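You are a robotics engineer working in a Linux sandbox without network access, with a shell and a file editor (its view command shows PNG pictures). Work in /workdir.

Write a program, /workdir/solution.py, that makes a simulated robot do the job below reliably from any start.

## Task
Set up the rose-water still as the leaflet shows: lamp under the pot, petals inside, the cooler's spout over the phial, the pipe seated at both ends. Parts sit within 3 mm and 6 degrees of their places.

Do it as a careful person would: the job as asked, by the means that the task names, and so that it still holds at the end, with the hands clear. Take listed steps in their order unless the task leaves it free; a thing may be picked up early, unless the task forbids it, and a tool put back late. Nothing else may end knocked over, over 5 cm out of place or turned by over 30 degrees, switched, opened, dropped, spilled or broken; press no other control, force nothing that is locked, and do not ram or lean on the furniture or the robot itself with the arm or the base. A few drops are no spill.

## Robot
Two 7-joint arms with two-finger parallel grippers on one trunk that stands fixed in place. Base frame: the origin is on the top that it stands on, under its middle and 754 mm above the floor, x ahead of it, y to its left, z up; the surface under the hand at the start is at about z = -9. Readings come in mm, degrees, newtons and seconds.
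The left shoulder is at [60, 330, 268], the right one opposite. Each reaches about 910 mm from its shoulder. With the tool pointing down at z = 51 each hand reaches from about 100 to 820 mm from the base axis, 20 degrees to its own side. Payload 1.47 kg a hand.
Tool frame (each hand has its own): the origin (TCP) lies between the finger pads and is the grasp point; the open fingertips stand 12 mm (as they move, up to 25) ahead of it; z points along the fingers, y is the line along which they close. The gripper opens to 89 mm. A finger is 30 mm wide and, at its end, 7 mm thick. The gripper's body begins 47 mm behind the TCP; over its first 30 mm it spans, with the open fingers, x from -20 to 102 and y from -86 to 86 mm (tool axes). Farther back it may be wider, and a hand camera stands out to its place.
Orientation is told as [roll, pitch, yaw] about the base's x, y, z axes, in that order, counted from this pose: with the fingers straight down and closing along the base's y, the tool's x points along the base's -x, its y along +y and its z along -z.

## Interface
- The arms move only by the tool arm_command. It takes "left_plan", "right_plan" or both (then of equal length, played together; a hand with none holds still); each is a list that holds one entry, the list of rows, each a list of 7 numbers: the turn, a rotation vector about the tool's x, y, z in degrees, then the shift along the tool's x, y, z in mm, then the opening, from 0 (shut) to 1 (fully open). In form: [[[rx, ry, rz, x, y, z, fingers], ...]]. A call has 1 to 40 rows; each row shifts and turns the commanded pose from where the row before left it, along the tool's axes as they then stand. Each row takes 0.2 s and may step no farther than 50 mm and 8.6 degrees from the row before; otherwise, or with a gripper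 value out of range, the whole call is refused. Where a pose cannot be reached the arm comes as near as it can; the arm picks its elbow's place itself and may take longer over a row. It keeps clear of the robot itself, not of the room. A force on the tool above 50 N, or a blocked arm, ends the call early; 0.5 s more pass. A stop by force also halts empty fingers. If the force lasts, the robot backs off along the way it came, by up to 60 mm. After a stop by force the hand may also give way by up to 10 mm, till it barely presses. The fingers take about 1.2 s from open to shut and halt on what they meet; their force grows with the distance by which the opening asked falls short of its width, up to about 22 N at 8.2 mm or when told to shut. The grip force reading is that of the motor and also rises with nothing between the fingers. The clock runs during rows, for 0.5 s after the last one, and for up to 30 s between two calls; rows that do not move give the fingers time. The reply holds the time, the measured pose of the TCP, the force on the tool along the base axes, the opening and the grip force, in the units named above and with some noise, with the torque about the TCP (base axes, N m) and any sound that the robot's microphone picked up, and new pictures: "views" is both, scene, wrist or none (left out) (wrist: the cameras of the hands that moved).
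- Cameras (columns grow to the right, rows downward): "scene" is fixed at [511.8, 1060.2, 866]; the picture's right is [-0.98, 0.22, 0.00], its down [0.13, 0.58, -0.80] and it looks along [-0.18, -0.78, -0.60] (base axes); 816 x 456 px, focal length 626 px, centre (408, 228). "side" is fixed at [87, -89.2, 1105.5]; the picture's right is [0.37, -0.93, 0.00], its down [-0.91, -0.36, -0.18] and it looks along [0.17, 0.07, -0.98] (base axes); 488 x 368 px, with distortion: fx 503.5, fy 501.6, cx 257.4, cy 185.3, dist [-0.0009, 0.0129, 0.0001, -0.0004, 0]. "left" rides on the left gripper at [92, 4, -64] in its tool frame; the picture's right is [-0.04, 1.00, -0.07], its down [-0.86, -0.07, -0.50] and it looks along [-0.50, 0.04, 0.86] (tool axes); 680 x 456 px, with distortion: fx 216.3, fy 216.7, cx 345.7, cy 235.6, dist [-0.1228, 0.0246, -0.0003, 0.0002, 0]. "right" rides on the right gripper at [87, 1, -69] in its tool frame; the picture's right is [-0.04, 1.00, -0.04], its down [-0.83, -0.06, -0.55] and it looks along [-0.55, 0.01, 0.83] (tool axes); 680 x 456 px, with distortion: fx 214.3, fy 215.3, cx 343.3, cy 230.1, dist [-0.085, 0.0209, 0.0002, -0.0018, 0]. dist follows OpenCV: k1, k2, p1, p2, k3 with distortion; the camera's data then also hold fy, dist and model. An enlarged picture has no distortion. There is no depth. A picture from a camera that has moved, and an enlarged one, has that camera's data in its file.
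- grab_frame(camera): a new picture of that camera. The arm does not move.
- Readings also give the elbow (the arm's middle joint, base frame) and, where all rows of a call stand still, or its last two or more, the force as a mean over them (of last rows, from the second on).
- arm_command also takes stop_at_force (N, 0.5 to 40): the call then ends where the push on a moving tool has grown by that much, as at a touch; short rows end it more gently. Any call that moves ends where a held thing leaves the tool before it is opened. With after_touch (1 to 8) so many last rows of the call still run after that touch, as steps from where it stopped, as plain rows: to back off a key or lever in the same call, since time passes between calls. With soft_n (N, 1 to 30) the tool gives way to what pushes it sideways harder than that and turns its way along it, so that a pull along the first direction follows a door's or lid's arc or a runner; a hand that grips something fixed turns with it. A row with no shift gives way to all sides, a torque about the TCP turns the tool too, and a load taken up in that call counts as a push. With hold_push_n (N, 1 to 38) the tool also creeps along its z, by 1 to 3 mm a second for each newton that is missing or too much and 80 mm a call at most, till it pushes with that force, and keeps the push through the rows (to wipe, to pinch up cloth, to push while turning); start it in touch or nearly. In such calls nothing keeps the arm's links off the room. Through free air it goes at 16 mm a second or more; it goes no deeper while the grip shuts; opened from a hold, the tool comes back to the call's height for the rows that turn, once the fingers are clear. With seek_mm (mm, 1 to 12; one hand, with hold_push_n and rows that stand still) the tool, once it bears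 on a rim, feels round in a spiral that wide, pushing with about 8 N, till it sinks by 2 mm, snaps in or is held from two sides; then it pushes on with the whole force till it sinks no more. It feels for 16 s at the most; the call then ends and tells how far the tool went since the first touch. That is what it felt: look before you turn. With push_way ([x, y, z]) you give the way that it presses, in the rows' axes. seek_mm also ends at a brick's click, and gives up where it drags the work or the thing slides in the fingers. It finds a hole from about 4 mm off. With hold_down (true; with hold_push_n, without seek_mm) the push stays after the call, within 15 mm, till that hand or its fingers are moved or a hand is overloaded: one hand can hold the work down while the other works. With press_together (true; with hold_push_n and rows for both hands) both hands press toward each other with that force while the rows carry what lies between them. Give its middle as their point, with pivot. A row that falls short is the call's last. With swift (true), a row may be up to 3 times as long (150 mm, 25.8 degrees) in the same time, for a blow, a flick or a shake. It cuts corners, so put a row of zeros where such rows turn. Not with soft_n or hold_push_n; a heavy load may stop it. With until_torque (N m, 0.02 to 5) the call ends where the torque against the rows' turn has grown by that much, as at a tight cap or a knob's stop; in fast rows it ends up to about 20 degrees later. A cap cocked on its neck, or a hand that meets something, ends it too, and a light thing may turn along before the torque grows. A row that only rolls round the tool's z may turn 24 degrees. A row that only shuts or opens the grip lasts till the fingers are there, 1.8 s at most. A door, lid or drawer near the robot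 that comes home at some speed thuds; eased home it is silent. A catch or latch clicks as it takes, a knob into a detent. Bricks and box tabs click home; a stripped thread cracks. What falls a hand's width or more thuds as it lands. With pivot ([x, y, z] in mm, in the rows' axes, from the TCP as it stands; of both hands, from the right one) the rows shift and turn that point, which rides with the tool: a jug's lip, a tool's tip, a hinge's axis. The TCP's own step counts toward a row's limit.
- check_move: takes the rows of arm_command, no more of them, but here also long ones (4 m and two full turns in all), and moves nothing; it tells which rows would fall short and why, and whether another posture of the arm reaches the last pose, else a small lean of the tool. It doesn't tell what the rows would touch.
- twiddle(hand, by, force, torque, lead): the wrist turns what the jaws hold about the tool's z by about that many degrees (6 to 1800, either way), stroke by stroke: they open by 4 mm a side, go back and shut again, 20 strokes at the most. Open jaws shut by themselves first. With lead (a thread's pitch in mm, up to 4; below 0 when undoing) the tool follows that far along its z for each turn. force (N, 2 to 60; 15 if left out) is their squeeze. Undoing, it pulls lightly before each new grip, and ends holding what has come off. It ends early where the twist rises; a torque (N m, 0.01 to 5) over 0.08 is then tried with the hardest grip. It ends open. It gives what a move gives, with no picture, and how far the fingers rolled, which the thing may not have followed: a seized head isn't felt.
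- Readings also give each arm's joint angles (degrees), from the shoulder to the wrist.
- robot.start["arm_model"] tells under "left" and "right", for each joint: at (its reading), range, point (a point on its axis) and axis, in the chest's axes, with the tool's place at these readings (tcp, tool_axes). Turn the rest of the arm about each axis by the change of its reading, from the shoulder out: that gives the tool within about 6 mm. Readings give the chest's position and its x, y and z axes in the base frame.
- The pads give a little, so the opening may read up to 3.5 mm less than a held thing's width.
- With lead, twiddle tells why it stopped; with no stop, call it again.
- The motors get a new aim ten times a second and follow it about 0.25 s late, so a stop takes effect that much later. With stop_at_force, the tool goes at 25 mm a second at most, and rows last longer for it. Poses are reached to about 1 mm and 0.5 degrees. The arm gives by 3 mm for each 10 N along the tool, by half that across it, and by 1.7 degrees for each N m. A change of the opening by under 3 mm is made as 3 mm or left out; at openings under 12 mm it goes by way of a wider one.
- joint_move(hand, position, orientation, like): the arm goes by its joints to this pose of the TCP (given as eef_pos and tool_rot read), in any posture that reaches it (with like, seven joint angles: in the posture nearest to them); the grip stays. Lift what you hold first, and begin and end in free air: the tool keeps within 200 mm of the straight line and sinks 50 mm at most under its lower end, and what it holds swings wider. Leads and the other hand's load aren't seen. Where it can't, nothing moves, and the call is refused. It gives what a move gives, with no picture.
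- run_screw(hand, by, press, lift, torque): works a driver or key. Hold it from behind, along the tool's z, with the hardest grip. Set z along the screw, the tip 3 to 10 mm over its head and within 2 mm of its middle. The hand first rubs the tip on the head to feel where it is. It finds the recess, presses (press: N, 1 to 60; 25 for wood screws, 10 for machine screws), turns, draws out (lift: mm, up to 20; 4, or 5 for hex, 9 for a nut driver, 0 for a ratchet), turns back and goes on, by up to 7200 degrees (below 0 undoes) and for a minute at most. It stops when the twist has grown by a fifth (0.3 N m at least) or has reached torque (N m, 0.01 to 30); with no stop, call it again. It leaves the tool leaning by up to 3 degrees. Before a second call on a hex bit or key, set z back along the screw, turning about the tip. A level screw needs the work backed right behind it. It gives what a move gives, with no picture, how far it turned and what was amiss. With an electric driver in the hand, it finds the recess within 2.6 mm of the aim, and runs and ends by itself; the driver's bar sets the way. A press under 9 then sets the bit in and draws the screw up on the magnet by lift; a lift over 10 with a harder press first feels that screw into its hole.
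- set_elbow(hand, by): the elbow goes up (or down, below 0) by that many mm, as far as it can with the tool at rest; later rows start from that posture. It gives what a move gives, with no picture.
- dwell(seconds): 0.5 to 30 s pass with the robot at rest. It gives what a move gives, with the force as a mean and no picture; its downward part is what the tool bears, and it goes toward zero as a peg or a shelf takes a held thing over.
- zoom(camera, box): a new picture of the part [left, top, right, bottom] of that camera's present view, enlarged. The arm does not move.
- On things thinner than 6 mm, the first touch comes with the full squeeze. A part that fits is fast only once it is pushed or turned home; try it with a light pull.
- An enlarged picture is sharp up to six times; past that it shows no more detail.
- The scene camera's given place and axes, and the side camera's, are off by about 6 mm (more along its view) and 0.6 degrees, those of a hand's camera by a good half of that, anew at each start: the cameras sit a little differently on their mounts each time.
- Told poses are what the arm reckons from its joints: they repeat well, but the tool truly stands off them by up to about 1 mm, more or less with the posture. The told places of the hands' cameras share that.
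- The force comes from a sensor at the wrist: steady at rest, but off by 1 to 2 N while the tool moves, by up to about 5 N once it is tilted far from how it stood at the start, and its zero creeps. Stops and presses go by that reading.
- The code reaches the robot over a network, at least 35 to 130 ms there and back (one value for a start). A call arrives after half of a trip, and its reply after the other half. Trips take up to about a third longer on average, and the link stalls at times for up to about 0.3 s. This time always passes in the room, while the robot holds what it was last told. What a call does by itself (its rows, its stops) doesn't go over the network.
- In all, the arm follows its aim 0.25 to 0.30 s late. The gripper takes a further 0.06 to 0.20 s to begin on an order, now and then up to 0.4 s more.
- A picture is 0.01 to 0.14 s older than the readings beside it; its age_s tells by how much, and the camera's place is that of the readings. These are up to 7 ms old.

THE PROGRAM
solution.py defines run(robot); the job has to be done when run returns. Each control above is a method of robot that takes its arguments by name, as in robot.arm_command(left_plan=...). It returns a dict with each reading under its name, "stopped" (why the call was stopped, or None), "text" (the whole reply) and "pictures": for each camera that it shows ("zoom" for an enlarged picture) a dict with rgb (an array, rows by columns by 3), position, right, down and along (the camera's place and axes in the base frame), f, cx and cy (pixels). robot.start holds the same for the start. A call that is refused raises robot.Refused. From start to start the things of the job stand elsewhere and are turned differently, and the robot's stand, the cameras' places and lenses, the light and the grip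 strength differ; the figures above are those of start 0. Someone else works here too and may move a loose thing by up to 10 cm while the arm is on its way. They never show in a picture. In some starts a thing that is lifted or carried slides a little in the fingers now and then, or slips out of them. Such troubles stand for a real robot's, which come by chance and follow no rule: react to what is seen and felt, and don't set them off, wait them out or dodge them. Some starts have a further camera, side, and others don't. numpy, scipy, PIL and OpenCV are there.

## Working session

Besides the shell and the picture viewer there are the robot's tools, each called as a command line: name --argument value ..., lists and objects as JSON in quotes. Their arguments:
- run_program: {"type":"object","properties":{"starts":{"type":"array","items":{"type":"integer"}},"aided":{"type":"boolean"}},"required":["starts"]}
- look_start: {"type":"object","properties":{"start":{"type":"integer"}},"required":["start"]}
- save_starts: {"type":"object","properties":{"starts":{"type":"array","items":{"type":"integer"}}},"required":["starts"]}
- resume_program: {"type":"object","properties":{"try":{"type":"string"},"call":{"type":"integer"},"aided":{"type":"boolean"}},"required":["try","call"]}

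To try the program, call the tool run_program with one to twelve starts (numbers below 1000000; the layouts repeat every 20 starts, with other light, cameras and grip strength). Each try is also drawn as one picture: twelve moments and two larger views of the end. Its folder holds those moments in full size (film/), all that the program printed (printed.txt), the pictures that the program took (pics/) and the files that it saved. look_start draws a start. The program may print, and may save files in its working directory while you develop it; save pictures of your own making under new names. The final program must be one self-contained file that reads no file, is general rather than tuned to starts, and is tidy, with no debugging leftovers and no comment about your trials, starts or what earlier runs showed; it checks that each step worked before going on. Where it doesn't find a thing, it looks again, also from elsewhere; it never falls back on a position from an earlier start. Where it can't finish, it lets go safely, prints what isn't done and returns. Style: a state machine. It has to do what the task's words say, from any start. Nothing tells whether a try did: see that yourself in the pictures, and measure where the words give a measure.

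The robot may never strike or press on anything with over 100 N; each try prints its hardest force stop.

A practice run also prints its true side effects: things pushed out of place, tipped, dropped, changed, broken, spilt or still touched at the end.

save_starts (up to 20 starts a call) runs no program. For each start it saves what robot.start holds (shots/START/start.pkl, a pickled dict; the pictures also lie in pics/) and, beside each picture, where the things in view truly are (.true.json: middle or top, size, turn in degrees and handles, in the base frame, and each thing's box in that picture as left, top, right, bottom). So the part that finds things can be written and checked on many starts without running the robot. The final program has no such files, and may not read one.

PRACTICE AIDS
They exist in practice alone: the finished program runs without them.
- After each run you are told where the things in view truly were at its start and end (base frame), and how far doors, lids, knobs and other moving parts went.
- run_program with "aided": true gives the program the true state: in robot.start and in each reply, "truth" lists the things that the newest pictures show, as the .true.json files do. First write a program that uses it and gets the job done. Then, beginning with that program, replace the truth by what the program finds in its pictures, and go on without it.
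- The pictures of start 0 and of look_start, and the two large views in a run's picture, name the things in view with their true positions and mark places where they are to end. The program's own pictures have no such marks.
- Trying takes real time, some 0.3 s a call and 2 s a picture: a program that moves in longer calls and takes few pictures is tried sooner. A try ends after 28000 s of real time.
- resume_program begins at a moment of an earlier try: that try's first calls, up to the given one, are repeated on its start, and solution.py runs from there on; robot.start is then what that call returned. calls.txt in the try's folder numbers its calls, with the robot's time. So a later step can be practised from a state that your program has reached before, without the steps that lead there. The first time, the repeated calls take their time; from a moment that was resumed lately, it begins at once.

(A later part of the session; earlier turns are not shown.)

```bash
cd /workdir && cat src/f_arm.py src/g_plan.py
```

```text
# ---------------------------------------------------------------- one arm

class Setback(Exception):
    """A step did not go as it should."""


class Arm:
    """Readings, kinematics, moves and camera of one arm."""

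    def __init__(self, robot, name):
        self.robot, self.name = robot, name
        model = robot.start["arm_model"][name]
        self.shoulder = np.array(model["point"][1]) + robot.start["chest position"]
        self.side = np.sign(self.shoulder[1])
        self.signs = np.resize([-self.side, 1], 7)
        self.limits = np.array(model["range"], float)
        self.note(robot.start)
        self.opening = self.width
        picture = robot.start["pictures"][name]
        self.lens = View(picture, camera_pose(picture), self.tool, self.width)
        self.mount = self.told_mount = self.tool.inv @ self.lens.camera

    def note(self, reply):
        def reading(key):
            return np.array(reply[f"{self.name}_{key}"], float)

        turned = Rotation.from_euler("xyz", reading("tool_rot"), degrees=True).as_matrix()
        self.tool = Pose(turned @ FINGERS_DOWN, reading("eef_pos"))
        self.joints, self.width, self.force = reading("joint angles"), float(reading("width")), reading("force")
        return reply["stopped"]

    def skeleton(self, joints):
        """Elbow, start of the forearm and wrist at these joint angles."""
        q = np.moveaxis(joints * self.signs, -1, 0)
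        upper = rz(q[0]) @ ry(q[1]) @ rz(q[2])
        elbow, fore = self.shoulder + upper @ UPPER_ARM, upper @ ry(q[3])
        return elbow, elbow + fore @ (FOREARM * X), elbow + fore @ FOREARM

    def postures(self, tool):
        """Joint angles that reach a tool pose, solved in closed form for each angle of the last joint."""
        j7 = np.tile(np.arange(-170, 171, 2.0), 2)
        hand = tool.R @ rz(-j7 - 180)
        span = tool(-FLANGE_TO_TCP * Z) - hand @ WRIST - self.shoulder
        upper, fore = norm(UPPER_ARM), norm(FOREARM)
        in_hand = np.einsum("nij,ni->nj", hand, span)
        with np.errstate(invalid="ignore"):
            j4 = np.degrees(np.arccos((dot(span, span) - upper ** 2 - fore ** 2) / (2 * upper * fore))
                            + np.arcsin(UPPER_ARM[0] / upper) - np.arcsin(FOREARM[0] / fore))
            in_forearm = FOREARM + ry(-j4) @ UPPER_ARM
            bend = np.repeat([1, -1], len(j7) // 2) * np.arccos(in_forearm[:, 2] / norm(in_hand[:, ::2]))
        j6 = np.degrees(np.arctan2(-in_hand[:, 0], in_hand[:, 2]) + bend)
        j5 = heading(in_forearm.T) - heading(np.einsum("nij,nj->in", ry(j6), in_hand))
        root = hand @ ry(-j6) @ rz(-j5) @ ry(-j4)
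        j1, j3 = heading(root[:, :, 2].T), wrap(180 - heading(root[:, 2].T))
        j2 = np.degrees(np.arccos(np.clip(root[:, 2, 2], -1, 1)))
        flip = np.abs(j3) > 90
        joints = np.c_[wrap(j1 + 180 * flip), j2 * (1 - 2 * flip), wrap(j3 + 180 * flip), j4, wrap(j5), wrap(j6), j7]
        return (joints * self.signs)[self.leeway(joints).min(-1) > 2]

    def leeway(self, joints):
        return np.minimum(joints - self.limits[:, 0], self.limits[:, 1] - joints)

    def posture(self, tool):
        """The easiest elbow-up posture for a tool pose and its strain, or None and infinity."""
        joints = self.postures(tool)
        elbow, _, wrist = self.skeleton(joints)
        swivel = 90 - angle_between(np.cross(elbow - self.shoulder, wrist - self.shoulder), Z)
        strain = ((swivel / 15) ** 2 + ((joints[:, 2::2] / (60, 70, 130)) ** 2).sum(1)
                  + (np.maximum(0, self.shoulder[2] + 80 - elbow[:, 2]) / 30) ** 2
                  + (np.maximum(0, 12 - self.leeway(joints)) ** 2).sum(1) / 25)
        if not len(joints) or strain.min() > 6:
            return None, np.inf
        return joints[strain.argmin()], strain.min()

    def rows(self, poses, step, opening):
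        rows, here = [], self.tool
        for pose in poses:
            twist, shift = turn_vector(here.R.T @ pose.R), pose.t - here.t
            count = int(max(norm(shift) / step, norm(twist) / max(step / 5, 2))) + 1
            rows += [np.r_[twist / count, shift / count @ here.R @ turn(twist * k / count),
                           np.clip(opening / FULL_OPENING, 0, 1)].tolist() for k in range(count)]
            here = pose
        return rows

    def follow(self, poses, step=35.0, **options):
        """Moves along straight lines through the poses; tells why it was stopped, if it was."""
        rows = self.rows(list(poses) + [poses[-1]], step, self.opening)
        for first in range(0, len(rows), 40):
            stopped = self.note(self.robot.arm_command(**{self.name + "_plan": [rows[first:first + 40]]}, **options))
            if stopped:
                return stopped
        return None

    def can_follow(self, poses):
        rows = self.rows(poses, 400.0, self.opening)
        try:
            return "fall short" not in self.robot.check_move(**{self.name + "_plan": [rows]})["text"]
        except self.robot.Refused:
            return False

    def swing(self, tool):
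        """Goes to a pose by the joints, in its easiest posture; tells whether it got there."""
        joints, _ = self.posture(tool)
        if joints is None:
            return False
        angles = Rotation.from_matrix(tool.R @ FINGERS_DOWN).as_euler("xyz", degrees=True)
        try:
            self.note(self.robot.joint_move(hand=self.name, position=tool.t.tolist(),
                                            orientation=angles.tolist(), like=joints.tolist()))
        except self.robot.Refused:
            return False
        self.note(self.robot.dwell(seconds=0.5))
        return norm(self.tool.t - tool.t) < 5

    def set_opening(self, opening):
        self.opening = opening
        self.follow([self.tool] * 2)

    def look(self, points=None):
        """A picture, enlarged on the given points as far as the camera sees them."""
        size = self.lens.size
        low, high = np.zeros(2), size.astype(float)
        if points is not None:
            local = (self.tool @ self.mount).inv(points)
            slopes = np.clip(local[:, :2] / np.maximum(local[:, 2:], 1.0), -1.6, 1.6)
            pixels = np.clip(self.lens.pixels(np.c_[slopes, np.ones(len(slopes))]), low, high)
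            half = size * np.clip((np.ptp(pixels, axis=0) / size).max() * 0.55 + 0.025, 1 / 12, 0.5)
            middle = np.clip((pixels.min(0) + pixels.max(0)) / 2, half, size - half)
            low, high = middle - half, middle + half
        picture = self.robot.zoom(camera=self.name, box=[round(v) for v in (*low, *high)])["pictures"]["zoom"]
        tool = camera_pose(picture) @ self.told_mount.inv
        return View(picture, tool @ self.mount, tool, self.width)

    def viewpoint(self, target, offset, height, head_on=False):
        """The tool pose at that height whose camera, offset sideways, has the target ahead of the fingers."""
        azimuth = heading(offset if head_on else target + offset - self.shoulder)
        slant = np.degrees(np.arctan2(offset @ rz(azimuth) @ X, height + 85 - target[2]))
        R = rz(azimuth + 180) @ ry(15 - slant) @ FINGERS_DOWN
        return Pose(R, (target + offset - R @ self.mount.t) * (1, 1, 0) + height * Z)


# ---------------------------------------------------------------- planning

BOARD_THICKNESS = 8.0
CARRY_HEIGHT = 45.0       # of a load above the table, which clears the holders on the boards
GRASP_GAP, RELEASE_GAP = 8.0, 4.0
LEANS = (0, 10, 18, 26, 35, 45, 60, 75, 90, 120)
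MAST_FOOT_TOP = np.array([-10.0, 0, 130])


def hand_boxes(width):
    return np.concatenate([gripper_boxes(min(width, FULL_OPENING)), HAND_BOXES])


def way_out(tool):
    """The direction nearest to straight up in which the pads slide off what lies between them."""
    closing = tool.R[:, 1]
    return unit(Z - closing[2] * closing) if abs(closing[2]) < 0.7 else -tool.R[:, 2]


def grasps(thing, lean):
    """Tool poses in the part's axes that clasp one of its grips at that lean, with the width and a cost."""
    kind, up = thing.kind, thing.pose.R[2]
    if kind.flat:
        turns = [rx(roll) @ rz(spin) for roll in (0, 90, -90) for spin in (0, 180)]
    else:
        turns = rz(heading(up) + np.arange(0, 360, 15))
    for (rank, (height, reach, width)), spun, sign in product(enumerate(kind.grips), turns, {lean, -lean}):
        R = spun @ ry(sign) @ FINGERS_DOWN
        if up @ R[:, 2] > -0.4 or abs(up @ R[:, 1]) > 0.35:
            continue
        across = np.linspace(-10, 10, 9)
        depth = np.full(len(across), 20.0)
        above_floor = thing.pose(height * Z)[2] - thing.points[:, 2].min() - 0.8
        for normal, room in ((R[2], reach), (up @ R, above_floor)):
            corner = PAD_HALF_WIDTH * abs(normal[0]) + across * normal[0] + (width / 2 + PAD_THICKNESS) * abs(normal[1])
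            if normal[2] < -0.3:
                depth = np.minimum(depth, (room - corner) / -normal[2])
        hold = np.minimum(depth, PAD_HALF_WIDTH - np.abs(across))
        best = np.argmax(hold - 0.1 * np.abs(across))
        if hold[best] > 2.5:
            contact = across[best] * X + (tip_reach(width) - depth[best]) * Z
            yield Pose(R, height * Z - R @ contact), width, 2 * rank + (lean / 12) ** 2 + 10 * abs(R[2, 1])


def tool_for(load, goal, near):
    """The tool pose that puts the load at the goal; a part whose spin is free keeps the tool near `near`."""
    if near is None:
        return goal @ load.inv
    R = turn_onto(near @ load.R[:, 2], goal.R[:, 2]) @ near
    return Pose(R, goal.t - R @ load.t)


def facing(tool):
    """The heading of the hand's camera side."""
    return heading(tool.R[:, 0] + np.cross(Z, tool.R[:, 1]))


def resting_places(thing, spots, arms):
    """Poses on the spots: upright, or else lying as the thing does, with its top toward the nearer arm."""
    places = [Pose(t=spot) for spot in spots if not thing.kind.flat]
    for spot in spots if thing.pose.tilt > 30 else []:
        inward = min((arm.shoulder - spot for arm in arms), key=norm)
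        turned = thing.pose.turned(rz(heading(inward) - heading(thing.pose.R[:, 2])), thing.middle)
        places.append(turned.shifted(spot - np.r_[thing.middle[:2], thing.points[:, 2].min()]))
    return places


class Room:
    """What a hand has to keep clear of, and the grasps, placings and routes that do so."""

    def __init__(self, things, arms, table):
        self.table = table
        self.things = np.vstack([thing.points for thing in things] + [table * Z])
        posts = [MAST_FOOT_TOP + r * spokes(30) for r in (30, 58)]
        posts += [arm.shoulder + 62 * spokes(30) + z * Z for arm in arms for z in (-160, -40, 80, 200)]
        beyond = grid((0, -700), (200, 700), 14)     # the leaflet leans back behind the parts
        for y in np.unique(beyond[:, 1]):
            row = beyond[:, 1] == y
            front = self.things[np.abs(self.things[:, 1] - y) < 120, 0].max(initial=WORK_DEPTH)
            beyond[row] += front * X + (table + 1.4 * beyond[row, :1]) * Z
        self.points = np.vstack([self.things, beyond] + posts)
        self.travel_height = max(table + 250, self.things[:, 2].max() + 85)

    def near(self, tool):
        return self.points[norm((self.points - tool(-60 * Z))[:, :2]) < 220]

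    def cost(self, arm, tool, width):
        """How awkward it is to stand at the pose and to leave it; infinite where it cannot be done."""
        up, boxes = way_out(tool), hand_boxes(width)
        joints, strain = arm.posture(tool)
        if joints is None or lowest(HAND_BOXES, tool) < self.table + BOARD_THICKNESS + 8:
            return np.inf
        points = self.near(tool)
        tightness = next((penalty for margin, penalty in ((9, 0), (5, 0.7), (2.5, 2.5), (1, 6))
                          if headroom(boxes, tool, points, margin, up) >= 0), np.inf)
        forearm = np.linspace(*arm.skeleton(joints)[1:], 8)
        if tightness == np.inf or norm(self.things[::4, None] - forearm).min() < 70:
            return np.inf
        return tightness + max([strain] + [arm.posture(tool.shifted(rise * up))[1] for rise in (45, 90)])

    def view_cost(self, arm, tool):
        """The same for a viewpoint, which is best near the arm and has to stay well in front of the mast."""
        if min(tool.t[0], tool(-FLANGE_TO_TCP * Z)[0]) < 120:
            return np.inf
        return self.cost(arm, tool, FULL_OPENING) + (norm(tool.t - arm.shoulder) / 400) ** 2

    def placings(self, arm, load, width, goal):
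        """Costs and tool poses that put a load (a thing in the tool's frame) at the goal, best first."""
        spins = rz(np.arange(0, 360, 15)) @ goal.R @ load.pose.R.T if self.spin_is_free(load.kind, goal) else [None]
        tools = [tool_for(load.pose, goal, near) for near in spins]
        rated = [(self.cost(arm, tool, width + 2 * RELEASE_GAP), tool) for tool in tools]
        return sorted((pair for pair in rated if pair[0] < np.inf), key=lambda pair: pair[0])

    def spin_is_free(self, kind, goal):
        """A round part may stand turned any way, and so may any part that is only stood on the table."""
        return goal.tilt < 20 and (kind.round or not kind.flat and goal.t[2] < self.table + 2 * BOARD_THICKNESS)

    def picks(self, arms, thing, goal):
        """Arms, grasps and widths by which a thing gets to its goal, best first."""
        found, at_goal, any_spin = [], {}, self.spin_is_free(thing.kind, goal)
        for lean, arm in product(LEANS, arms):
            if sum(cost < (lean / 12) ** 2 + 1 for cost, *_ in found) > 5:
                break
            for grasp, width, cost in grasps(thing, lean):
                tool, opening = thing.pose @ grasp, width + 2 * GRASP_GAP
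                cost += self.cost(arm, tool, opening) + (norm(thing.middle - arm.shoulder) / 400) ** 2
                if cost == np.inf or headroom(hand_boxes(opening), tool, thing.points, 0.2, way_out(tool)) < 0:
                    continue
                key = (arm, width, round(grasp.R[2, 0], 2), round(grasp.t[2]), any_spin or grasp.R.round(2).tobytes())
                if key not in at_goal:
                    placings = self.placings(arm, Thing(thing.kind, grasp.inv), width, goal)
                    at_goal[key] = placings[0][0] if placings else np.inf
                if at_goal[key] < np.inf:
                    found.append((cost + at_goal[key], arm, grasp, width))
        return sorted(found, key=lambda pick: pick[0])

    def routes(self, arm, load, goal):
        """Ways to carry a load round the shoulder to a tool pose, just high enough; the lowest first."""
        start, skin = arm.tool, load.kind.shape.skin
        load_box, boxes = np.array([[skin.min(0), skin.max(0)]]), hand_boxes(arm.width)
        (r0, a0), (r1, a1) = ((norm(d[:2]), heading(d)) for d in (start.t - arm.shoulder, goal.t - arm.shoulder))
        yaw = a1 - a0 + wrap(facing(goal) - a1) - wrap(facing(start) - a0)
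        rest = turn_vector((rz(yaw) @ start.R).T @ goal.R)
        count = int(np.clip(max(norm(goal.t - start.t) / 22, abs(yaw) / 10, norm(rest) / 8), 3, 32))
        found = []
        for bulge in (0, 50, 110, -50):
            shares = np.linspace(0, 1, count)
            radii = r0 + shares * (r1 - r0) + bulge * np.sqrt(np.abs(np.sin(np.pi * shares)))
            level = [Pose(rz(yaw * s) @ start.R @ turn(rest * s), arm.shoulder * (1, 1, 0) + rz(a0 + s * (a1 - a0)) @ X * r)
                     for s, r in zip(shares, radii)]
            need = np.array([-min(headroom(boxes, tool, self.near(tool), 14),
                                  headroom(load_box, tool @ load.pose, self.near(tool), 12),
                                  min(tool(load.points)[:, 2].min(), lowest(boxes, tool)) - self.table - CARRY_HEIGHT)
                             for tool in level])
            need = np.r_[start.t[2], need, goal.t[2]]
            need = np.max([need[:-2], need[1:-1], need[2:]], axis=0)
            heights = np.minimum(np.maximum.accumulate(need), np.maximum.accumulate(need[::-1])[::-1])
            route = [tool.shifted(z * Z) for tool, z in zip(level, heights)] + [goal]
            strain = max(min(arm.posture(tool)[1], 20) for tool in route)
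            found.append((heights.mean() + 0.1 * abs(bulge) + 10 * strain, route))
        return [route for _, route in sorted(found, key=lambda pair: pair[0])]
```

```bash
cd /workdir && cat src/h_job.py dev.py build.sh rep.sh sub.py
```

```text
# ---------------------------------------------------------------- the job

NOMINAL_SCALE = 0.95
GLIMPSED, LIKELY, RECOGNISED = 0.3, 0.45, 0.6     # how much of an outline has to match
SEARCH_ORDER = ("stand", "pot", "cooler", "dome", "phial", "basket", "lamp", "pipe")
SWEEPS = ((310, (210, 250)), (400, (300, 330)), (250, (260, 300)))    # distance ahead, half of what is framed
SEATED_MM, SEATED_DEGREES = 2.5, 4.0
MOST_SETBACKS = 8                                 # for any one part


class State(Enum):
    PREPARE = auto()
    SURVEY = auto()
    CHOOSE = auto()
    LOCATE = auto()
    APPROACH = auto()
    GRASP = auto()
    CARRY = auto()
    SEAT = auto()
    SET_ASIDE = auto()
    CHECK = auto()
    INSPECT = auto()
    RECOVER = auto()
    FINISH = auto()
    DONE = auto()


def require(condition, problem):
    if not condition:
        raise Setback(problem)


class Job:
    """The state machine: each state is a method that returns the next state or raises a Setback."""

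    def __init__(self, robot):
        self.arms = [Arm(robot, "left"), Arm(robot, "right")]
        self.kinds = {kind.name: kind.scaled(NOMINAL_SCALE) for kind in still_kinds()}
        self.things = {}          # where each thing was last seen, unless it is lost or in the hand
        self.ruled_out = {name: [] for name in self.kinds}
        self.sweeps = cycle(SWEEPS)
        self.table = 0.0
        self.placed = {"stand"}
        self.setbacks = dict.fromkeys(self.kinds, 0)
        self.parked = set()
        self.name, self.arm = "stand", self.arms[0]       # the part in turn and the arm at work
        self.grasp, self.width = None, 0.0                # the tool's pose on that part, and its width there
        self.load = None                                  # the part as it sits in the hand
        self.resting_places = []                          # where it could be set down
        self.direct = True                                # whether it goes straight to its seat

    def run(self):
        state = State.PREPARE
        while state is not State.DONE:
            try:
                state = getattr(self, "do_" + state.name.lower())()
            except Setback as problem:
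                print(f"{self.name}: {problem}")
                self.setbacks[self.name] += 1
                state = State.RECOVER if self.setbacks[self.name] <= MOST_SETBACKS else State.FINISH

    # ---- what is known

    @property
    def kind(self):
        return self.kinds[self.name]

    @property
    def missing(self):
        return [name for name in SEARCH_ORDER if name not in self.things]

    @property
    def waiting(self):
        return [name for name in self.kinds if name not in self.placed]

    @property
    def holding(self):
        return self.load is not None and self.arm.width > 4

    @property
    def other_arm(self):
        return self.arms[self.arm is self.arms[0]]

    def others(self, name=None):
        return [thing for other, thing in self.things.items() if other != name]

    def room(self, without=None):
        return Room(self.others(without), self.arms, self.table)

    def seat_of(self, name):
        """Where a part belongs, going by the things that it rests on."""
        kind = self.kinds[name]
        carriers = [self.things[carrier] for carrier in kind.rests_on]
        if len(carriers) == 1:
            return carriers[0].pose @ Pose(t=kind.seat - carriers[0].kind.seat)
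        high, low = (c.pose((kind.seat - c.kind.seat) * Z + kind.entry * Z) for c in carriers)
        along = unit(low - high)
        across = unit(np.cross(Z, along))
        return Pose(np.c_[along, across, np.cross(along, across)], (high + low) / 2 - kind.entry * Z)

    def seated(self, name, slack=1.0):
        thing = self.things[name]
        if not all(carrier in self.things for carrier in thing.kind.rests_on):
            return False
        off = self.seat_of(name).inv @ thing.pose
        middle = thing.kind.shape.skin[:, 2].max() / 2 * Z
        angle = off.tilt if thing.kind.round else norm(turn_vector(off.R))
        return norm(off(middle) - middle) < slack * SEATED_MM and angle < slack * SEATED_DEGREES

    # ---- moving

    def move(self, poses, **options):
        stopped = self.arm.follow(poses, **options)
        require(not stopped, f"the move was {stopped}")

    def overhead(self, tool):
        """The pose at travelling height above a tool pose, moved in or out if it has to be."""
        top = tool.shifted(max(self.room().travel_height - tool.t[2], 0) * Z)
        out = (top.t - self.arm.shoulder) * (1, 1, 0)
        tops = [top.shifted(unit(out) * np.sign(400 - norm(out)) * shift) for shift in range(0, 121, 20)]
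        return next((pose for pose in tops if self.arm.posture(pose)[1] < 4), top)

    def rise(self):
        tool, top = self.arm.tool, self.overhead(self.arm.tool)
        if top.t[2] > tool.t[2] + 3:
            self.move([tool.shifted(min(70, top.t[2] - tool.t[2]) * way_out(tool)), top])

    def park(self, arm):
        if arm not in self.parked:
            self.arm = arm
            self.rise()
            away = rz(52 * arm.side)
            if arm.swing(Pose(away @ rz(180) @ FINGERS_DOWN, arm.shoulder + 440 * away @ X + 130 * Z)):
                self.parked.add(arm)

    def travel(self, arm, tool):
        """Brings an empty hand over everything to a pose, with the other arm out of the way."""
        for other in self.arms:
            if other is not arm:
                self.park(other)
        self.arm = arm
        self.parked.discard(arm)
        self.rise()
        top = self.overhead(tool)
        if not arm.swing(top):
            return False
        if norm(top.t - tool.t) > 1:
            descent = [tool.shifted(min(50, top.t[2] - tool.t[2]) * Z), tool]
            if not arm.can_follow(descent):
                return False
            self.move(descent)
        return True

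    def carry_over(self, tool, ceiling=np.inf):
        """Carries the load to just above a tool pose, if it can end under the ceiling."""
        routes = (route[:-1] for route in self.room().routes(self.arm, self.load, tool))
        route = next((route for route in routes if route[-1].t[2] < ceiling and self.arm.can_follow(route)), None)
        if route:
            self.move(route, step=30)
        return bool(route)

    def let_go(self):
        self.arm.set_opening(self.arm.width + 2 * RELEASE_GAP + 1)
        self.things[self.name], self.load = Thing(self.kind, self.arm.tool @ self.load.pose), None
        self.move([self.arm.tool.shifted(20 * way_out(self.arm.tool))], step=8)
        self.move([self.arm.tool.shifted(45 * way_out(self.arm.tool))])

    # ---- looking

    def views_of(self, points, margin=0.0):
        """Two views of some points from well apart."""
        room, middle = self.room(), (points.min(0) + points.max(0)) / 2
        frame = points + margin * unit(points - middle)
        options, views = [], []
        for arm, offset in product(self.arms, np.vstack([r * spokes(12) for r in (80, 140, 200)])):
            tool = arm.viewpoint(middle, offset, room.travel_height)
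            cost = room.view_cost(arm, tool)
            if cost < np.inf:
                options.append((cost + ((norm(offset) - 140) / 50) ** 2, arm, tool))

        def rating(option):
            cost, arm, tool = option
            sight = tool(arm.mount.t) - middle
            breadth = np.ptp(points @ unit(np.cross(sight, Z))) / norm(np.ptp(points[:, :2], axis=0))
            parallax = angle_between(sight, views[0].camera.t - middle) if views else 50
            return cost - 4 * breadth + (max(0, 50 - parallax) / 10) ** 2 + (arm is not self.arm) * (1 + 4 * len(views))

        while len(views) < 2:
            require(options, "no hand gets a view of it")
            options.sort(key=rating)
            _, arm, tool = options.pop(0)
            if self.travel(arm, tool):
                views.append(arm.look(frame))
        return views

    def find(self, name, views, area, enough, level=-np.inf, ruled_out=()):
        """Searches among the area's points for a part upright, leaning, then lying, till it is found well enough."""
        def ground(step):
            spots = grid(area.min(0), area.max(0), step) + (self.table + 0.6 * BOARD_THICKNESS) * Z
            spots = spots[Delaunay(area[:, :2]).find_simplex(spots[:, :2]) >= 0]
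            for thing in self.others():
                for _, corner in thing.kind.shape.boxes:
                    spots[(np.abs(thing.pose.inv(spots)) < corner).all(1), 2] = self.table + corner[2]
            return np.maximum(spots, (-np.inf, -np.inf, level))

        kind, best = self.kinds[name], (None, 0.0)
        for stances in ([np.eye(3)], ry([14]) if kind.round else [], kind.lying):
            if len(stances) and best[1] < enough:
                found = search(kind, stances, views, self.others(name), ground, ruled_out)
                best = max(best, found, key=lambda pair: pair[1])
        return best

    def pin_down(self, thing):
        """Looks from close by at where a part is thought to be; keeps its exact pose or forgets it."""
        name = thing.kind.name
        self.things[name] = thing
        views, others = self.views_of(thing.points, margin=30), self.others(name)
        best = refine(thing, views, others, (3, 3, 3, 4, 4, 4), 10)
        for level in [-np.inf] + [z for z in [thing.points[:, 2].min()] if z > self.table + 25]:
            if best[1] < 0.8:
                found = self.find(name, views, thing.middle + 55 * spokes(8), 0.75, level)
                best = max(best, found, key=lambda pair: pair[1])
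        thing, score = best
        if thing.kind.spout and score >= LIKELY:
            thing, shown = with_spout(thing, views, others)
            thing, score = refine(thing, views, others, (1, 1, 1, 1, 1, 2), 4) if shown >= LIKELY else (thing, 0)
        self.things[name] = thing
        if score < RECOGNISED or in_plain_view(thing, views, others) < 0.3:
            del self.things[name]

    def measure_stand(self, seen):
        """Finds the stand's exact pose, and with it the table's height and the size of the whole kit."""
        stand = Thing(seen.kind, Pose(rz(heading(seen.pose.R[:, 0])), seen.pose.t))
        x, quality = match(stand, self.views_of(stand.points), [], (3, 3, 5, 0.1, 0.1, 1.5, 0.025), 12)
        if quality >= RECOGNISED:
            self.kinds = {name: kind.scaled(1 + x[6]) for name, kind in self.kinds.items()}
            self.things["stand"] = Thing(self.kinds["stand"], nudged(stand, x))
            self.table = self.things["stand"].pose.t[2]

    def update(self, name, views, spread, reach):
        """Fits a known thing to new views; tells whether it is still there."""
        if name == "stand":
            spread = np.multiply(spread, (1, 1, 1, 0.1, 0.1, 0.5))
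        thing, quality = refine(self.things[name], views, self.others(name), spread, reach, self.load)
        if quality >= LIKELY:
            self.things[name] = thing
        return quality >= LIKELY

    def look_around(self):
        """A wide view, in which the loose things in plain sight have to be where they were."""
        view = self.arm.look()
        for name in self.waiting:
            thing, others = self.things[name], self.others(name)
            if norm(thing.middle - view.camera.t) < 450 and in_plain_view(thing, [view], others) > 0.8:
                if refine(thing, [view], others, (3, 3, 3, 4, 4, 4), 8)[1] < LIKELY:
                    del self.things[name]
        require(not self.missing, f"no longer where last seen: {', '.join(self.missing)}")
        return view

    def post_lookout(self, seat):
        """Brings the other hand to where it sees the pipe's seat broadside."""
        lookout, room, options = self.other_arm, self.room(), []
        for way, distance in product(spokes(24), (330, 400)):
            tool = lookout.viewpoint(seat(20 * Z), way * distance, room.travel_height + 20, head_on=True)
            crowding = np.exp((300 - norm(np.linspace(self.arm.shoulder, seat.t, 9) - tool.t).min()) / 60)
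            options.append((room.view_cost(lookout, tool) + 7 * (way @ seat.R[:, 0]) ** 2 + crowding, tool))
        self.parked.discard(lookout)
        options.sort(key=lambda option: option[0])
        require(any(lookout.swing(tool) for cost, tool in options if cost < np.inf), "the other hand gets no view")

    def lookout_view(self):
        """The other hand's view of the load in the holding hand's frame, lined up on the parts below."""
        carriers = [self.things[name] for name in self.kind.rests_on]
        view = self.other_arm.look(np.vstack([self.arm.tool(self.load.points)] + [c.points for c in carriers]))
        shifts, qualities = zip(*(match(c, [view], self.others(c.kind.name), (3, 3, 3), 10) for c in carriers))
        require(min(qualities) >= LIKELY, "the other hand does not make out the seat")
        return view.relative_to(self.arm.tool.shifted(np.mean(shifts, axis=0)[:3]))

    def look_at_load(self, over_seat=False):
        """Checks that the part is still in the hand and measures how it sits there.

        The hand's own camera sees the pipe edge-on, so that one takes the other hand's view too.
        """
        require(self.holding, "it has left the hand")
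        if self.kind.flat and not over_seat:
            return
        view = self.arm.look(self.arm.tool(self.load.points))
        views = [view.relative_to(view.tool)] + ([self.lookout_view()] if self.kind.flat else [])
        fits = [refine(self.load, views, [], (shift, 0.4, shift, 0.6, angle, 1.5), reach)
                for shift, angle, reach in ((1, 1, 4), (4, 7, 14))]
        load, quality = fits[int(fits[1][1] > fits[0][1] + 0.03)]
        require(quality >= LIKELY, "cannot see how it sits in the hand")
        self.load = load

    def look_at_seat(self):
        points = np.vstack([self.things[name].points for name in self.kind.rests_on])
        return self.arm.look(points[norm(points - self.seat_of(self.name).t) < 115])

    def free_spots(self, view):
        """Bare, even places for the part in turn, the handiest first."""
        thing = self.things[self.name]
        spots = grid((200, -480), (WORK_DEPTH - 40, 480), 15) + (self.table + BOARD_THICKNESS / 2) * Z
        space = cKDTree(self.room(self.name).things[:, :2]).query(spots[:, :2])[0] - thing.radius
        disc = spots[:, None] + np.vstack([r * spokes(24) for r in np.linspace(8, 40, 4)])
        unevenness = sum(np.ptp(c[view.lookup(disc)], axis=1) for c in view.colours[:2])
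        cost = (0.5 * norm(spots - thing.middle) + 0.6 * norm(spots - self.seat_of(self.name).t)
                - 2 * np.minimum(space, 70) - 0.5 * spots[:, 0] + 500 * unevenness)
        usable = (space > 20) & (unevenness < 0.25) & view.shows(disc.reshape(-1, 3)).reshape(len(spots), -1).all(1)
        chosen = []
        for spot in spots[usable][np.argsort(cost[usable])]:
            if len(chosen) < 4 and all(norm(spot - other) > 70 for other in chosen):
< truncated lines 314-340 >
... * X, max(360, self.room().travel_height))):
                views.append(arm.look(middle + grid(np.negative(half), half, 100)))
        area = np.vstack([table_top(views, self.table) + 30 * way for way in spokes(4)] + [grid(*WORK_AREA * (1, 0.6), 99)])
        for name in self.missing:
            thing, score = self.find(name, views, area, LIKELY, ruled_out=self.ruled_out[name])
            if score >= GLIMPSED and name == "stand":
                self.measure_stand(thing)
            elif score >= RECOGNISED:
                self.things[name] = thing
            elif score >= GLIMPSED:
                self.pin_down(thing)
            self.ruled_out[name] = self.ruled_out[name] + [thing.middle] if thing and name in self.missing else []
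            require("stand" in self.things, "cannot find the stand")
        require(not self.missing, f"cannot find: {', '.join(self.missing)}")
        return State.CHOOSE

    def do_choose(self):
        if not self.waiting:
            return State.INSPECT
        self.name = self.waiting[0]
        if self.kind.covered_by in self.placed:
            return State.FINISH
        return State.SURVEY if self.missing else State.LOCATE

    def do_locate(self):
        self.pin_down(self.things[self.name])
        require(self.name in self.things, "it is no longer where it was")
        if self.seated(self.name):
            self.placed.add(self.name)
            return State.CHOOSE
        self.resting_places = resting_places(self.things[self.name], self.free_spots(self.look_around()), self.arms)
        return State.APPROACH

    def do_approach(self):
        """Hovers over a grasp that serves the seat too, or else one that brings the part somewhere handier."""
        thing, room, seat = self.things[self.name], self.room(self.name), self.seat_of(self.name)
        for goal in [seat] + self.resting_places:
            for _, arm, self.grasp, self.width in room.picks(self.arms, thing, goal)[:10]:
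                tool = thing.pose @ self.grasp
                lift = thing.points[:, 2].max() + 35 - lowest(gripper_boxes(self.width), tool)
                if self.travel(arm, tool.shifted(lift * way_out(tool))) and arm.can_follow([tool]):
                    self.direct = goal is seat
                    self.resting_places = [goal] * (not self.direct) + self.resting_places + [thing.pose]
                    return State.GRASP
        raise Setback("no hand can take it where it is")

    def do_grasp(self):
        arm = self.arm

        def aim(expected, leeway):
            there = self.update(self.name, [arm.look(self.things[self.name].points)], (2, 2, 1, 1, 1, 1.5), 8)
            tool = self.things[self.name].pose @ self.grasp
            require(there and norm(tool.t - expected.t) < leeway, "it has moved")
            return tool

        arm.set_opening(self.width + 2 * GRASP_GAP)
        self.look_around()
        tool = aim(self.things[self.name].pose @ self.grasp, 5)
        self.move([tool.shifted(norm(arm.tool.t - tool.t) * way_out(tool)), tool], step=5, stop_at_force=6)
        self.move([aim(arm.tool, 4)], step=2, stop_at_force=6)
        arm.set_opening(0)
        require(abs(arm.width - self.width) < 5, "the fingers missed it")
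        self.load = Thing(self.kind, arm.tool.inv @ self.things.pop(self.name).pose)
        self.move([arm.tool.shifted(25 * Z)], step=6)
        self.look_at_load()
        return State.CARRY if self.direct else State.SET_ASIDE

    def do_carry(self):
        """Brings the part over its seat, and measures the seat from beside it and from there."""
        arm, room, views = self.arm, self.room(), []
        placings = room.placings(arm, self.load, self.width, self.seat_of(self.name))[:8]
        tool = next((tool for _, tool in placings if any(map(arm.can_follow, room.routes(arm, self.load, tool)))), None)
        if tool is None:
            return State.SET_ASIDE
        if self.kind.flat:
            self.post_lookout(self.seat_of(self.name))
        for offset in (50 * Y, -50 * Y) if self.kind.flat else (-65 * X,):
            if self.carry_over(tool.shifted(rz(facing(tool)) @ offset), ceiling=tool.t[2] + 150):
                views.append(self.look_at_seat())
        require(self.carry_over(tool), "the hand does not get over the seat")
        views.append(self.look_at_seat())
        for name in self.kind.rests_on:
            self.direct = self.update(name, views, (1.5, 1.5, 1.5, 1, 1, 1), 6)
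            require(self.direct, f"the {name} is not where it was")
        return State.SEAT

    def do_seat(self):
        """Lowers the part in stages, each of which makes up for what the last one missed, and lets go."""
        arm, seat = self.arm, self.seat_of(self.name)
        up = seat.R[:, 2]

        def above(height):
            return tool_for(self.load.pose, seat, arm.tool.R if self.kind.round else None).shifted(height * up)

        def height():
            return (arm.tool(self.load.pose.t) - seat.t) @ up

        self.look_at_load(over_seat=True)
        self.move([above(height()), above(self.kind.entry + 11)], step=5, stop_at_force=5)
        self.look_at_load(over_seat=True)
        for gap in (7, 3):
            self.move([above(self.kind.entry + gap)], step=2, stop_at_force=4)
        touched = arm.follow([above(-5)], step=1.5, stop_at_force=6)
        require(self.holding, "it has left the hand")
        require(touched and height() < 2.5, f"it ended {height():.0f} mm above its seat")
        self.let_go()
        return State.CHECK

    def do_set_aside(self):
        """Sets the part down on the first resting place that the hand gets to."""
        arm = self.arm
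        for place in self.resting_places:
            for _, tool in self.room().placings(arm, self.load, self.width, place)[:6]:
                if self.carry_over(tool) and arm.can_follow([tool]):
                    if not arm.follow([tool.shifted(16 * Z)], step=5, stop_at_force=6):
                        require(arm.follow([tool.shifted(-10 * Z)], step=1.5, stop_at_force=5), "it finds no ground")
                    self.let_go()
                    return State.INSPECT
        raise Setback("the hand does not get to a free place")

    def do_check(self):
        """A look from where the hand has drawn back to; in doubt, the part is located afresh."""
        thing = self.things[self.name]
        view = self.arm.look(np.vstack([thing.points, thing.middle + 60 * spokes(8)]))
        if not (self.update(self.name, [view], (1.5, 1.5, 1.5, 2, 2, 2), 6) and self.seated(self.name)):
            raise Setback("it does not seem to sit in its place")
        self.placed.add(self.name)
        return State.CHOOSE

    def do_inspect(self):
        """Looks over what is built so far, and takes off the list what is not in its place."""
        if "stand" in self.things:
            views = self.views_of(np.vstack([self.things[name].points for name in self.placed]))
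            for name in (name for name in self.kinds if name in self.placed):
                in_sight = name == "stand" or in_plain_view(self.things[name], views, self.others(name)) > 0.5
                carried = all(carrier in self.things for carrier in self.kinds[name].rests_on)
                if not carried or in_sight and not self.update(name, views, (2, 2, 2, 2, 2, 2), 8):
                    del self.things[name]
                if name != "stand" and (name not in self.things or in_sight and not self.seated(name, slack=1.5)):
                    self.placed.remove(name)
                    self.setbacks[name] += 1
        return State.CHOOSE if self.waiting and max(self.setbacks.values()) <= MOST_SETBACKS else State.FINISH

    def do_recover(self):
        """Lifts a part that is still held and tries again; otherwise frees the hand and looks at what happened."""
        arm = self.arm
        if self.holding:
            self.move([arm.tool.shifted(np.clip(self.room().travel_height - arm.tool.t[2], 0, 30) * Z)], step=6)
            direct, self.direct = self.direct, False
            if direct:
                self.look_at_load()
                self.direct = True
            return State.CARRY if self.direct else State.SET_ASIDE
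        self.load = None
        arm.set_opening(max(arm.opening, arm.width + 2 * RELEASE_GAP))
        self.rise()
        return State.PREPARE if any(arm.mount is arm.told_mount for arm in self.arms) else State.INSPECT

    def do_finish(self):
        """Puts down what is still held, clears the hands and tells what is left undone."""
        with suppress(Setback):
            if self.holding:
                self.do_set_aside()
        with suppress(Setback):
            if self.holding:
                self.arm.follow([self.arm.tool.shifted((self.table - self.arm.tool.t[2]) * Z)], step=4, stop_at_force=5)
                self.let_go()
        for arm in self.arms:
            with suppress(Setback):
                self.park(arm)
        print(f"Not done, not in place: {', '.join(self.waiting)}." if self.waiting else "The still is set up.")
        return State.DONE


def run(robot):
    Job(robot).run()


# ======== development tracing
import pickle as _pk, time as _tm, traceback as _tb
np.set_printoptions(precision=2,suppress=True,linewidth=200)
_L=[]; _n=[0]; _depth=[0]; _F=[]
def _log(*a): _L.append(' '.join(map(str,a)))
_print=print
def print(*a): _log('PRINT',*a)
def _vd(v): return (dict(rgb=v.rgb,f=v.focal[0],fy=v.focal[1],cx=v.centre[0]+.5,cy=v.centre[1]+.5),(v.camera.R,v.camera.t),(v.tool.R,v.tool.t),v.width)
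def _td(t): return t and (t.kind.name,t.pose.R,t.pose.t,float(t.kind.shape.skin[:,2].max()))
_match=match
def match(thing,views,others,spread,reach,load=None,**k):
    x,q=_match(thing,views,others,spread,reach,load,**k)
    if not _depth[0]:
        new=Thing(thing.kind,nudged(thing,x))
        _log(f'  fit#{len(_F)}',thing.kind.name,len(views),f'q {q:.2f}','dx',x[:6],x[6:] if len(x)>7 else '','at',new.pose.t,f'tilt {new.pose.tilt:.1f}','' if thing.kind.round else f'yaw {heading(new.pose.R[:,0]):.1f}')
        _F.append((_td(thing),_td(new),[_vd(v) for v in views],[_td(o) for o in others],_td(load),spread,reach,q))
    return x,q
_search=search
def search(kind,stances,views,others,*a,**k):
    _depth[0]+=1; t=_tm.time()
    try: th,sc=_search(kind,stances,views,others,*a,**k)
    finally: _depth[0]-=1
    _log(f'  search#{len(_F)}',kind.name,len(stances),f'{sc:.2f}',th and (th.middle,round(float(th.pose.tilt),1),round(float(heading(th.pose.R[:,0])))),f'{_tm.time()-t:.1f}s')
    _F.append((_td(Thing(kind,Pose())),_td(th),[_vd(v) for v in views],[_td(o) for o in others],None,None,0,sc))
    return th,sc
_fm=fit_mount
def fit_mount(m,v):
    r=_fm(m,v); _log('  mount',r[0].t-m.t,turn_vector(r[0].R@m.R.T),round(r[1],2)); return r
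_follow=Arm.follow
def _f(s,poses,*a,**k):
    r=_follow(s,poses,*a,**k)
    _log('  follow',s.name[0],len(poses),'->',s.tool.t,"err",s.tool.t-poses[-1].t,f'{norm(turn_vector(s.tool.R.T@poses[-1].R)):.1f}d w {s.width} F',s.force,(r or '')[:90]); return r
Arm.follow=_f
_swing=Arm.swing
def _s(s,t):
    r=_swing(s,t); _log('  swing',s.name[0],t.t.round(),'' if r else ('FAILED',s.posture(t)[0]),s.joints.round()); return r
Arm.swing=_s
_cf=Arm.can_follow
def _c(s,p):
    r=_cf(s,p)
    if not r: _log('  cannot follow',len(p),p[-1].t,_last[0][:300])
    return r
Arm.can_follow=_c
_last=['']; _clock=[0]
class _Spy:
    def __init__(s,r): s._r=r; s.start=r.start; s.Refused=r.Refused
    def __getattr__(s,n):
        def call(**k):
            try: o=getattr(s._r,n)(**k)
            except s.Refused as e: _log('  REFUSED',n,str(e)[:200]); raise
            _last[0]=o.get('text',''); _clock[0]=o.get('clock',_clock[0])
            for key in o:
                if 'sound' in key or 'heard' in key: _log('  SOUND',o[key])
            _truth(o)
            return o
        return call
_T={}
_N=dict(stand='still stand',lamp='spirit lamp',phial='blue phial',pot='copper still pot',basket='petal basket',dome='onion dome',cooler='coil cooler',pipe='swan-neck pipe')
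_TL={}
def _truth(o):
    tr=o.get('truth')
    if not tr: return
    for t in (tr['things'] if isinstance(tr,dict) else tr):
        if not all(k in t for k in ('tilt','yaw','size','centre')): continue
        p=_TL.get(t['name']); _T[t['name']]=t
        held=_J and _J[0].load is not None and _N[_J[0].name]==t['name']
        if not held and (p is None or norm(np.subtract(p['centre'],t['centre']))>2.5 or abs(p['tilt']-t['tilt'])>2):
            if p: _log('  TRUTH',t['name'],p['centre'],'->',t['centre'],'yaw',t['yaw'],'tilt',t['tilt'],'size',t['size'])
            _TL[t['name']]=t
def _verdict():
    if 'still stand' not in _T: return
    st=_T['still stand']; s=max(st['size'])/300; yaw=st['yaw']
    if 'stand' in _J[0].things:
        y=heading(_J[0].things['stand'].pose.R[:,0])
        if abs(wrap(y-yaw))<1: yaw=y
    o='VERDICT'; ok=True
    for n,(x,z) in dict(lamp=(-85,37.5),phial=(112,50.5),pot=(-85,112.5),basket=(-85,151.5),dome=(-85,186),cooler=(68.5,147.3),pipe=(-17.5,228)).items():
        t=_T.get(_N[n])
        if not t: o+=f' {n}:?'; continue
        d=rz(-yaw)@(np.subtract(t['centre'],st['centre']))-np.array([x,0,z-48])*s
        a=max(t['tilt'],abs(wrap(t['yaw']-yaw)) if n in('cooler','pipe') else 0)
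        o+=f' {n}:{norm(d):.1f}/{a:.0f}'; ok&=norm(d)<3 and a<6
    _log(o,'OK' if ok else 'BAD',f't={_clock[0]}')
_J=[]
_seated=Job.seated
def _se(s,n,**k):
    r=_seated(s,n,**k)
    if all(c in s.things for c in s.kinds[n].rests_on):
        off=s.seat_of(n).inv@s.things[n].pose; m=s.kinds[n].shape.skin[:,2].max()/2*Z
        if norm(off.t)<60: _log('  seated',n,r,off(m)-m,f'tilt {off.tilt:.1f}','' if s.kinds[n].round else turn_vector(off.R))
    return r
Job.seated=_se
for _k in [k for k in vars(Job) if k.startswith('do_')]:
    def _w(s,_o=getattr(Job,_k),_k=_k):
        _log(f'== {_k[3:].upper()} {s.name} t={_clock[0]} real={_tm.time()-_T0:.0f}'); return _o(s)
    setattr(Job,_k,_w)
_T0=_tm.time()
def run(robot):
    try:
        _truth(robot.start); spy=_Spy(robot); _J.append(Job(spy)); _J[0].run()
        if _T: spy.grab_frame(camera='scene'); _verdict()
    except Exception: _log('CRASH',_tb.format_exc()); _print('CRASH')
    finally:
        open('log.txt','w').write('\n'.join(_L)+'\n'); _pk.dump(_F,open('fits.pkl','wb'))
#!/bin/bash
cd /workdir; if [ "$1" = final ]; then cat src/*.py > solution.py; else cat src/*.py dev.py $1 > solution.py; fi; python3 -c "import solution" && wc -l solution.py
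#!/bin/bash
cd /workdir; for d in runs/$1_*; do echo "## $d"; grep -E "^PRINT|VERDICT|CRASH|REFUSED|Error" $d/log.txt | cut -c1-170 | uniq -c | sed 's/^ *1 //' | head -${2:-14}; done
def sub(f,a,b):
    f='/workdir/'+f if '/' in f or f=='dev.py' else __import__('glob').glob(f'/workdir/src/*_{f}.py')[0]
    s=open(f).read(); assert s.count(a)==1,(f,a,s.count(a)); open(f,'w').write(s.replace(a,b))
```

```bash
cd /workdir && sed -n 308,345p src/h_job.py; ./rep.sh 013 8; ls runs w
```

```text
        cost = (0.5 * norm(spots - thing.middle) + 0.6 * norm(spots - self.seat_of(self.name).t)
                - 2 * np.minimum(space, 70) - 0.5 * spots[:, 0] + 500 * unevenness)
        usable = (space > 20) & (unevenness < 0.25) & view.shows(disc.reshape(-1, 3)).reshape(len(spots), -1).all(1)
        chosen = []
        for spot in spots[usable][np.argsort(cost[usable])]:
            if len(chosen) < 4 and all(norm(spot - other) > 70 for other in chosen):
                chosen.append(spot)
        return chosen

    # ---- states

    def do_prepare(self):
        """Calibrates each hand's camera on its own fingers."""
        for arm in self.arms + self.arms:
            self.park(arm)
        for arm in self.arms:
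            views = []
            for y, opening in ((60, 30), (200, 60), (340, FULL_OPENING)):
                spot = np.array([380 - 15 * self.setbacks["stand"], y * arm.side, 0])
                self.travel(arm, arm.viewpoint(spot, 0 * X, 360))
                arm.set_opening(opening)
                views.append(arm.look(arm.tool(pads_shape(arm.width).edges[:, :3])))
            mount, quality = fit_mount(arm.told_mount, views)
            require(quality >= RECOGNISED, f"the {arm.name} camera does not make out its fingers")
            arm.mount = mount
        return State.SURVEY

    def do_survey(self):
        """Sweeps the table with the hand cameras for the missing things, from elsewhere each time."""
        (x, half), views = next(self.sweeps), []
        for arm, y in product(sorted(self.arms, key=lambda arm: arm is not self.arm), (130, 380)):
            middle = np.array([x, y * arm.side, self.table + 30])
            if self.travel(arm, arm.viewpoint(middle, 40 * X, max(360, self.room().travel_height))):
                views.append(arm.look(middle + grid(np.negative(half), half, 100)))
        area = np.vstack([table_top(views, self.table) + 30 * way for way in spokes(4)] + [grid(*WORK_AREA * (1, 0.6), 99)])
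        for name in self.missing:
            thing, score = self.find(name, views, area, LIKELY, ruled_out=self.ruled_out[name])
            if score >= GLIMPSED and name == "stand":
## runs/013_start61
     52   REFUSED joint_move it found no way there; nothing moved
PRINT phial: no hand can take it where it is
CRASH Traceback (most recent call last):
TypeError: _se() got an unexpected keyword argument 'slack'
## runs/013_start62
      4 PRINT lamp: it ended 4 mm above its seat
PRINT lamp: it ended 5 mm above its seat
      4 PRINT lamp: it ended 4 mm above its seat
PRINT Not done, not in place: lamp, phial, pot, basket, dome, cooler, pipe.
VERDICT lamp:182.1/0 phial:237.2/0 pot:521.8/8 basket:400.5/0 dome:403.6/0 cooler:186.8/80 pipe:288.7/87 BAD t=318.1
## runs/013_start63
      2 PRINT pot: cannot see how it sits in the hand
CRASH Traceback (most recent call last):
TypeError: _se() got an unexpected keyword argument 'slack'
## runs/013_start64
     30   REFUSED joint_move it found no way there; nothing moved
CRASH Traceback (most recent call last):
TypeError: _se() got an unexpected keyword argument 'slack'
## runs/013_start68
PRINT stand: cannot find: lamp
      3 PRINT lamp: cannot find: lamp
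PRINT lamp: it is no longer where it was
      5 PRINT lamp: cannot find: lamp
PRINT Not done, not in place: lamp, phial, pot, basket, dome, cooler, pipe.
VERDICT lamp:319.9/0 phial:362.0/0 pot:300.8/0 basket:241.8/0 dome:211.4/0 cooler:232.0/118 pipe:360.8/39 BAD t=606.8
## runs/013_start70
     30   REFUSED joint_move it found no way there; nothing moved
CRASH Traceback (most recent call last):
TypeError: _se() got an unexpected keyword argument 'slack'
## runs/013_start72
     10   REFUSED joint_move it found no way there; nothing moved
      2 PRINT pot: cannot see how it sits in the hand
CRASH Traceback (most recent call last):
TypeError: _se() got an unexpected keyword argument 'slack'
## runs/013_start73
      8   REFUSED joint_move it found no way there; nothing moved
      2 PRINT pipe: it ended -2 mm above its seat
CRASH Traceback (most recent call last):
TypeError: _se() got an unexpected keyword argument 'slack'
## runs/013_start74
PRINT phial: it ended 6 mm above its seat
     40   REFUSED joint_move it found no way there; nothing moved
PRINT basket: no longer where last seen: basket
CRASH Traceback (most recent call last):
TypeError: _se() got an unexpected keyword argument 'slack'
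## runs/013_start75
     20   REFUSED joint_move it found no way there; nothing moved
PRINT lamp: no hand can take it where it is
     10   REFUSED joint_move it found no way there; nothing moved
PRINT dome: the move was stopped in row 6 (left hand): the held thing left the tool; the commanded pose is now the measured one
CRASH Traceback (most recent call last):
TypeError: _se() got an unexpected keyword argument 'slack'
runs:
002_start0
003_start4
004_start4
005_start3
006_start11
006_start5
008_start40
008_start41
008_start42
008_start43
008_start44
008_start46
008_start47
008_start48
008_start49
008_start53
008_start54
008_start56
009_start10
009_start12
009_start15
009_start17
009_start19
009_start20
009_start33
009_start43
009_start46
009_start5
009_start54
009_start56
010_start17
010_start9
011_start60
011_start61
011_start62
011_start63
011_start64
011_start65
011_start66
011_start67
011_start68
011_start69
011_start70
011_start71
012_start60
012_start66
012_start69
013_start61
013_start62
013_start63
013_start64
013_start68
013_start70
013_start72
013_start73
013_start74
013_start75

w:
cal.pkl
cal10.pkl
cal12.pkl
cal15.pkl
cal17.pkl
cal19.pkl
cal20.pkl
cal33.pkl
cal43.pkl
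cal46.pkl
cal5.pkl
cal54.pkl
cal56.pkl
col.py
collect.py
fing.py
m.png
m2.png
mast.py
o1
o2
sc0.png
sc1.png
sc2.png
sc3.png
sc4.png
seats.py
t1.py
tcal.py
tfind.py
tlook.py
tplan.py
v1.py
v2.py
```

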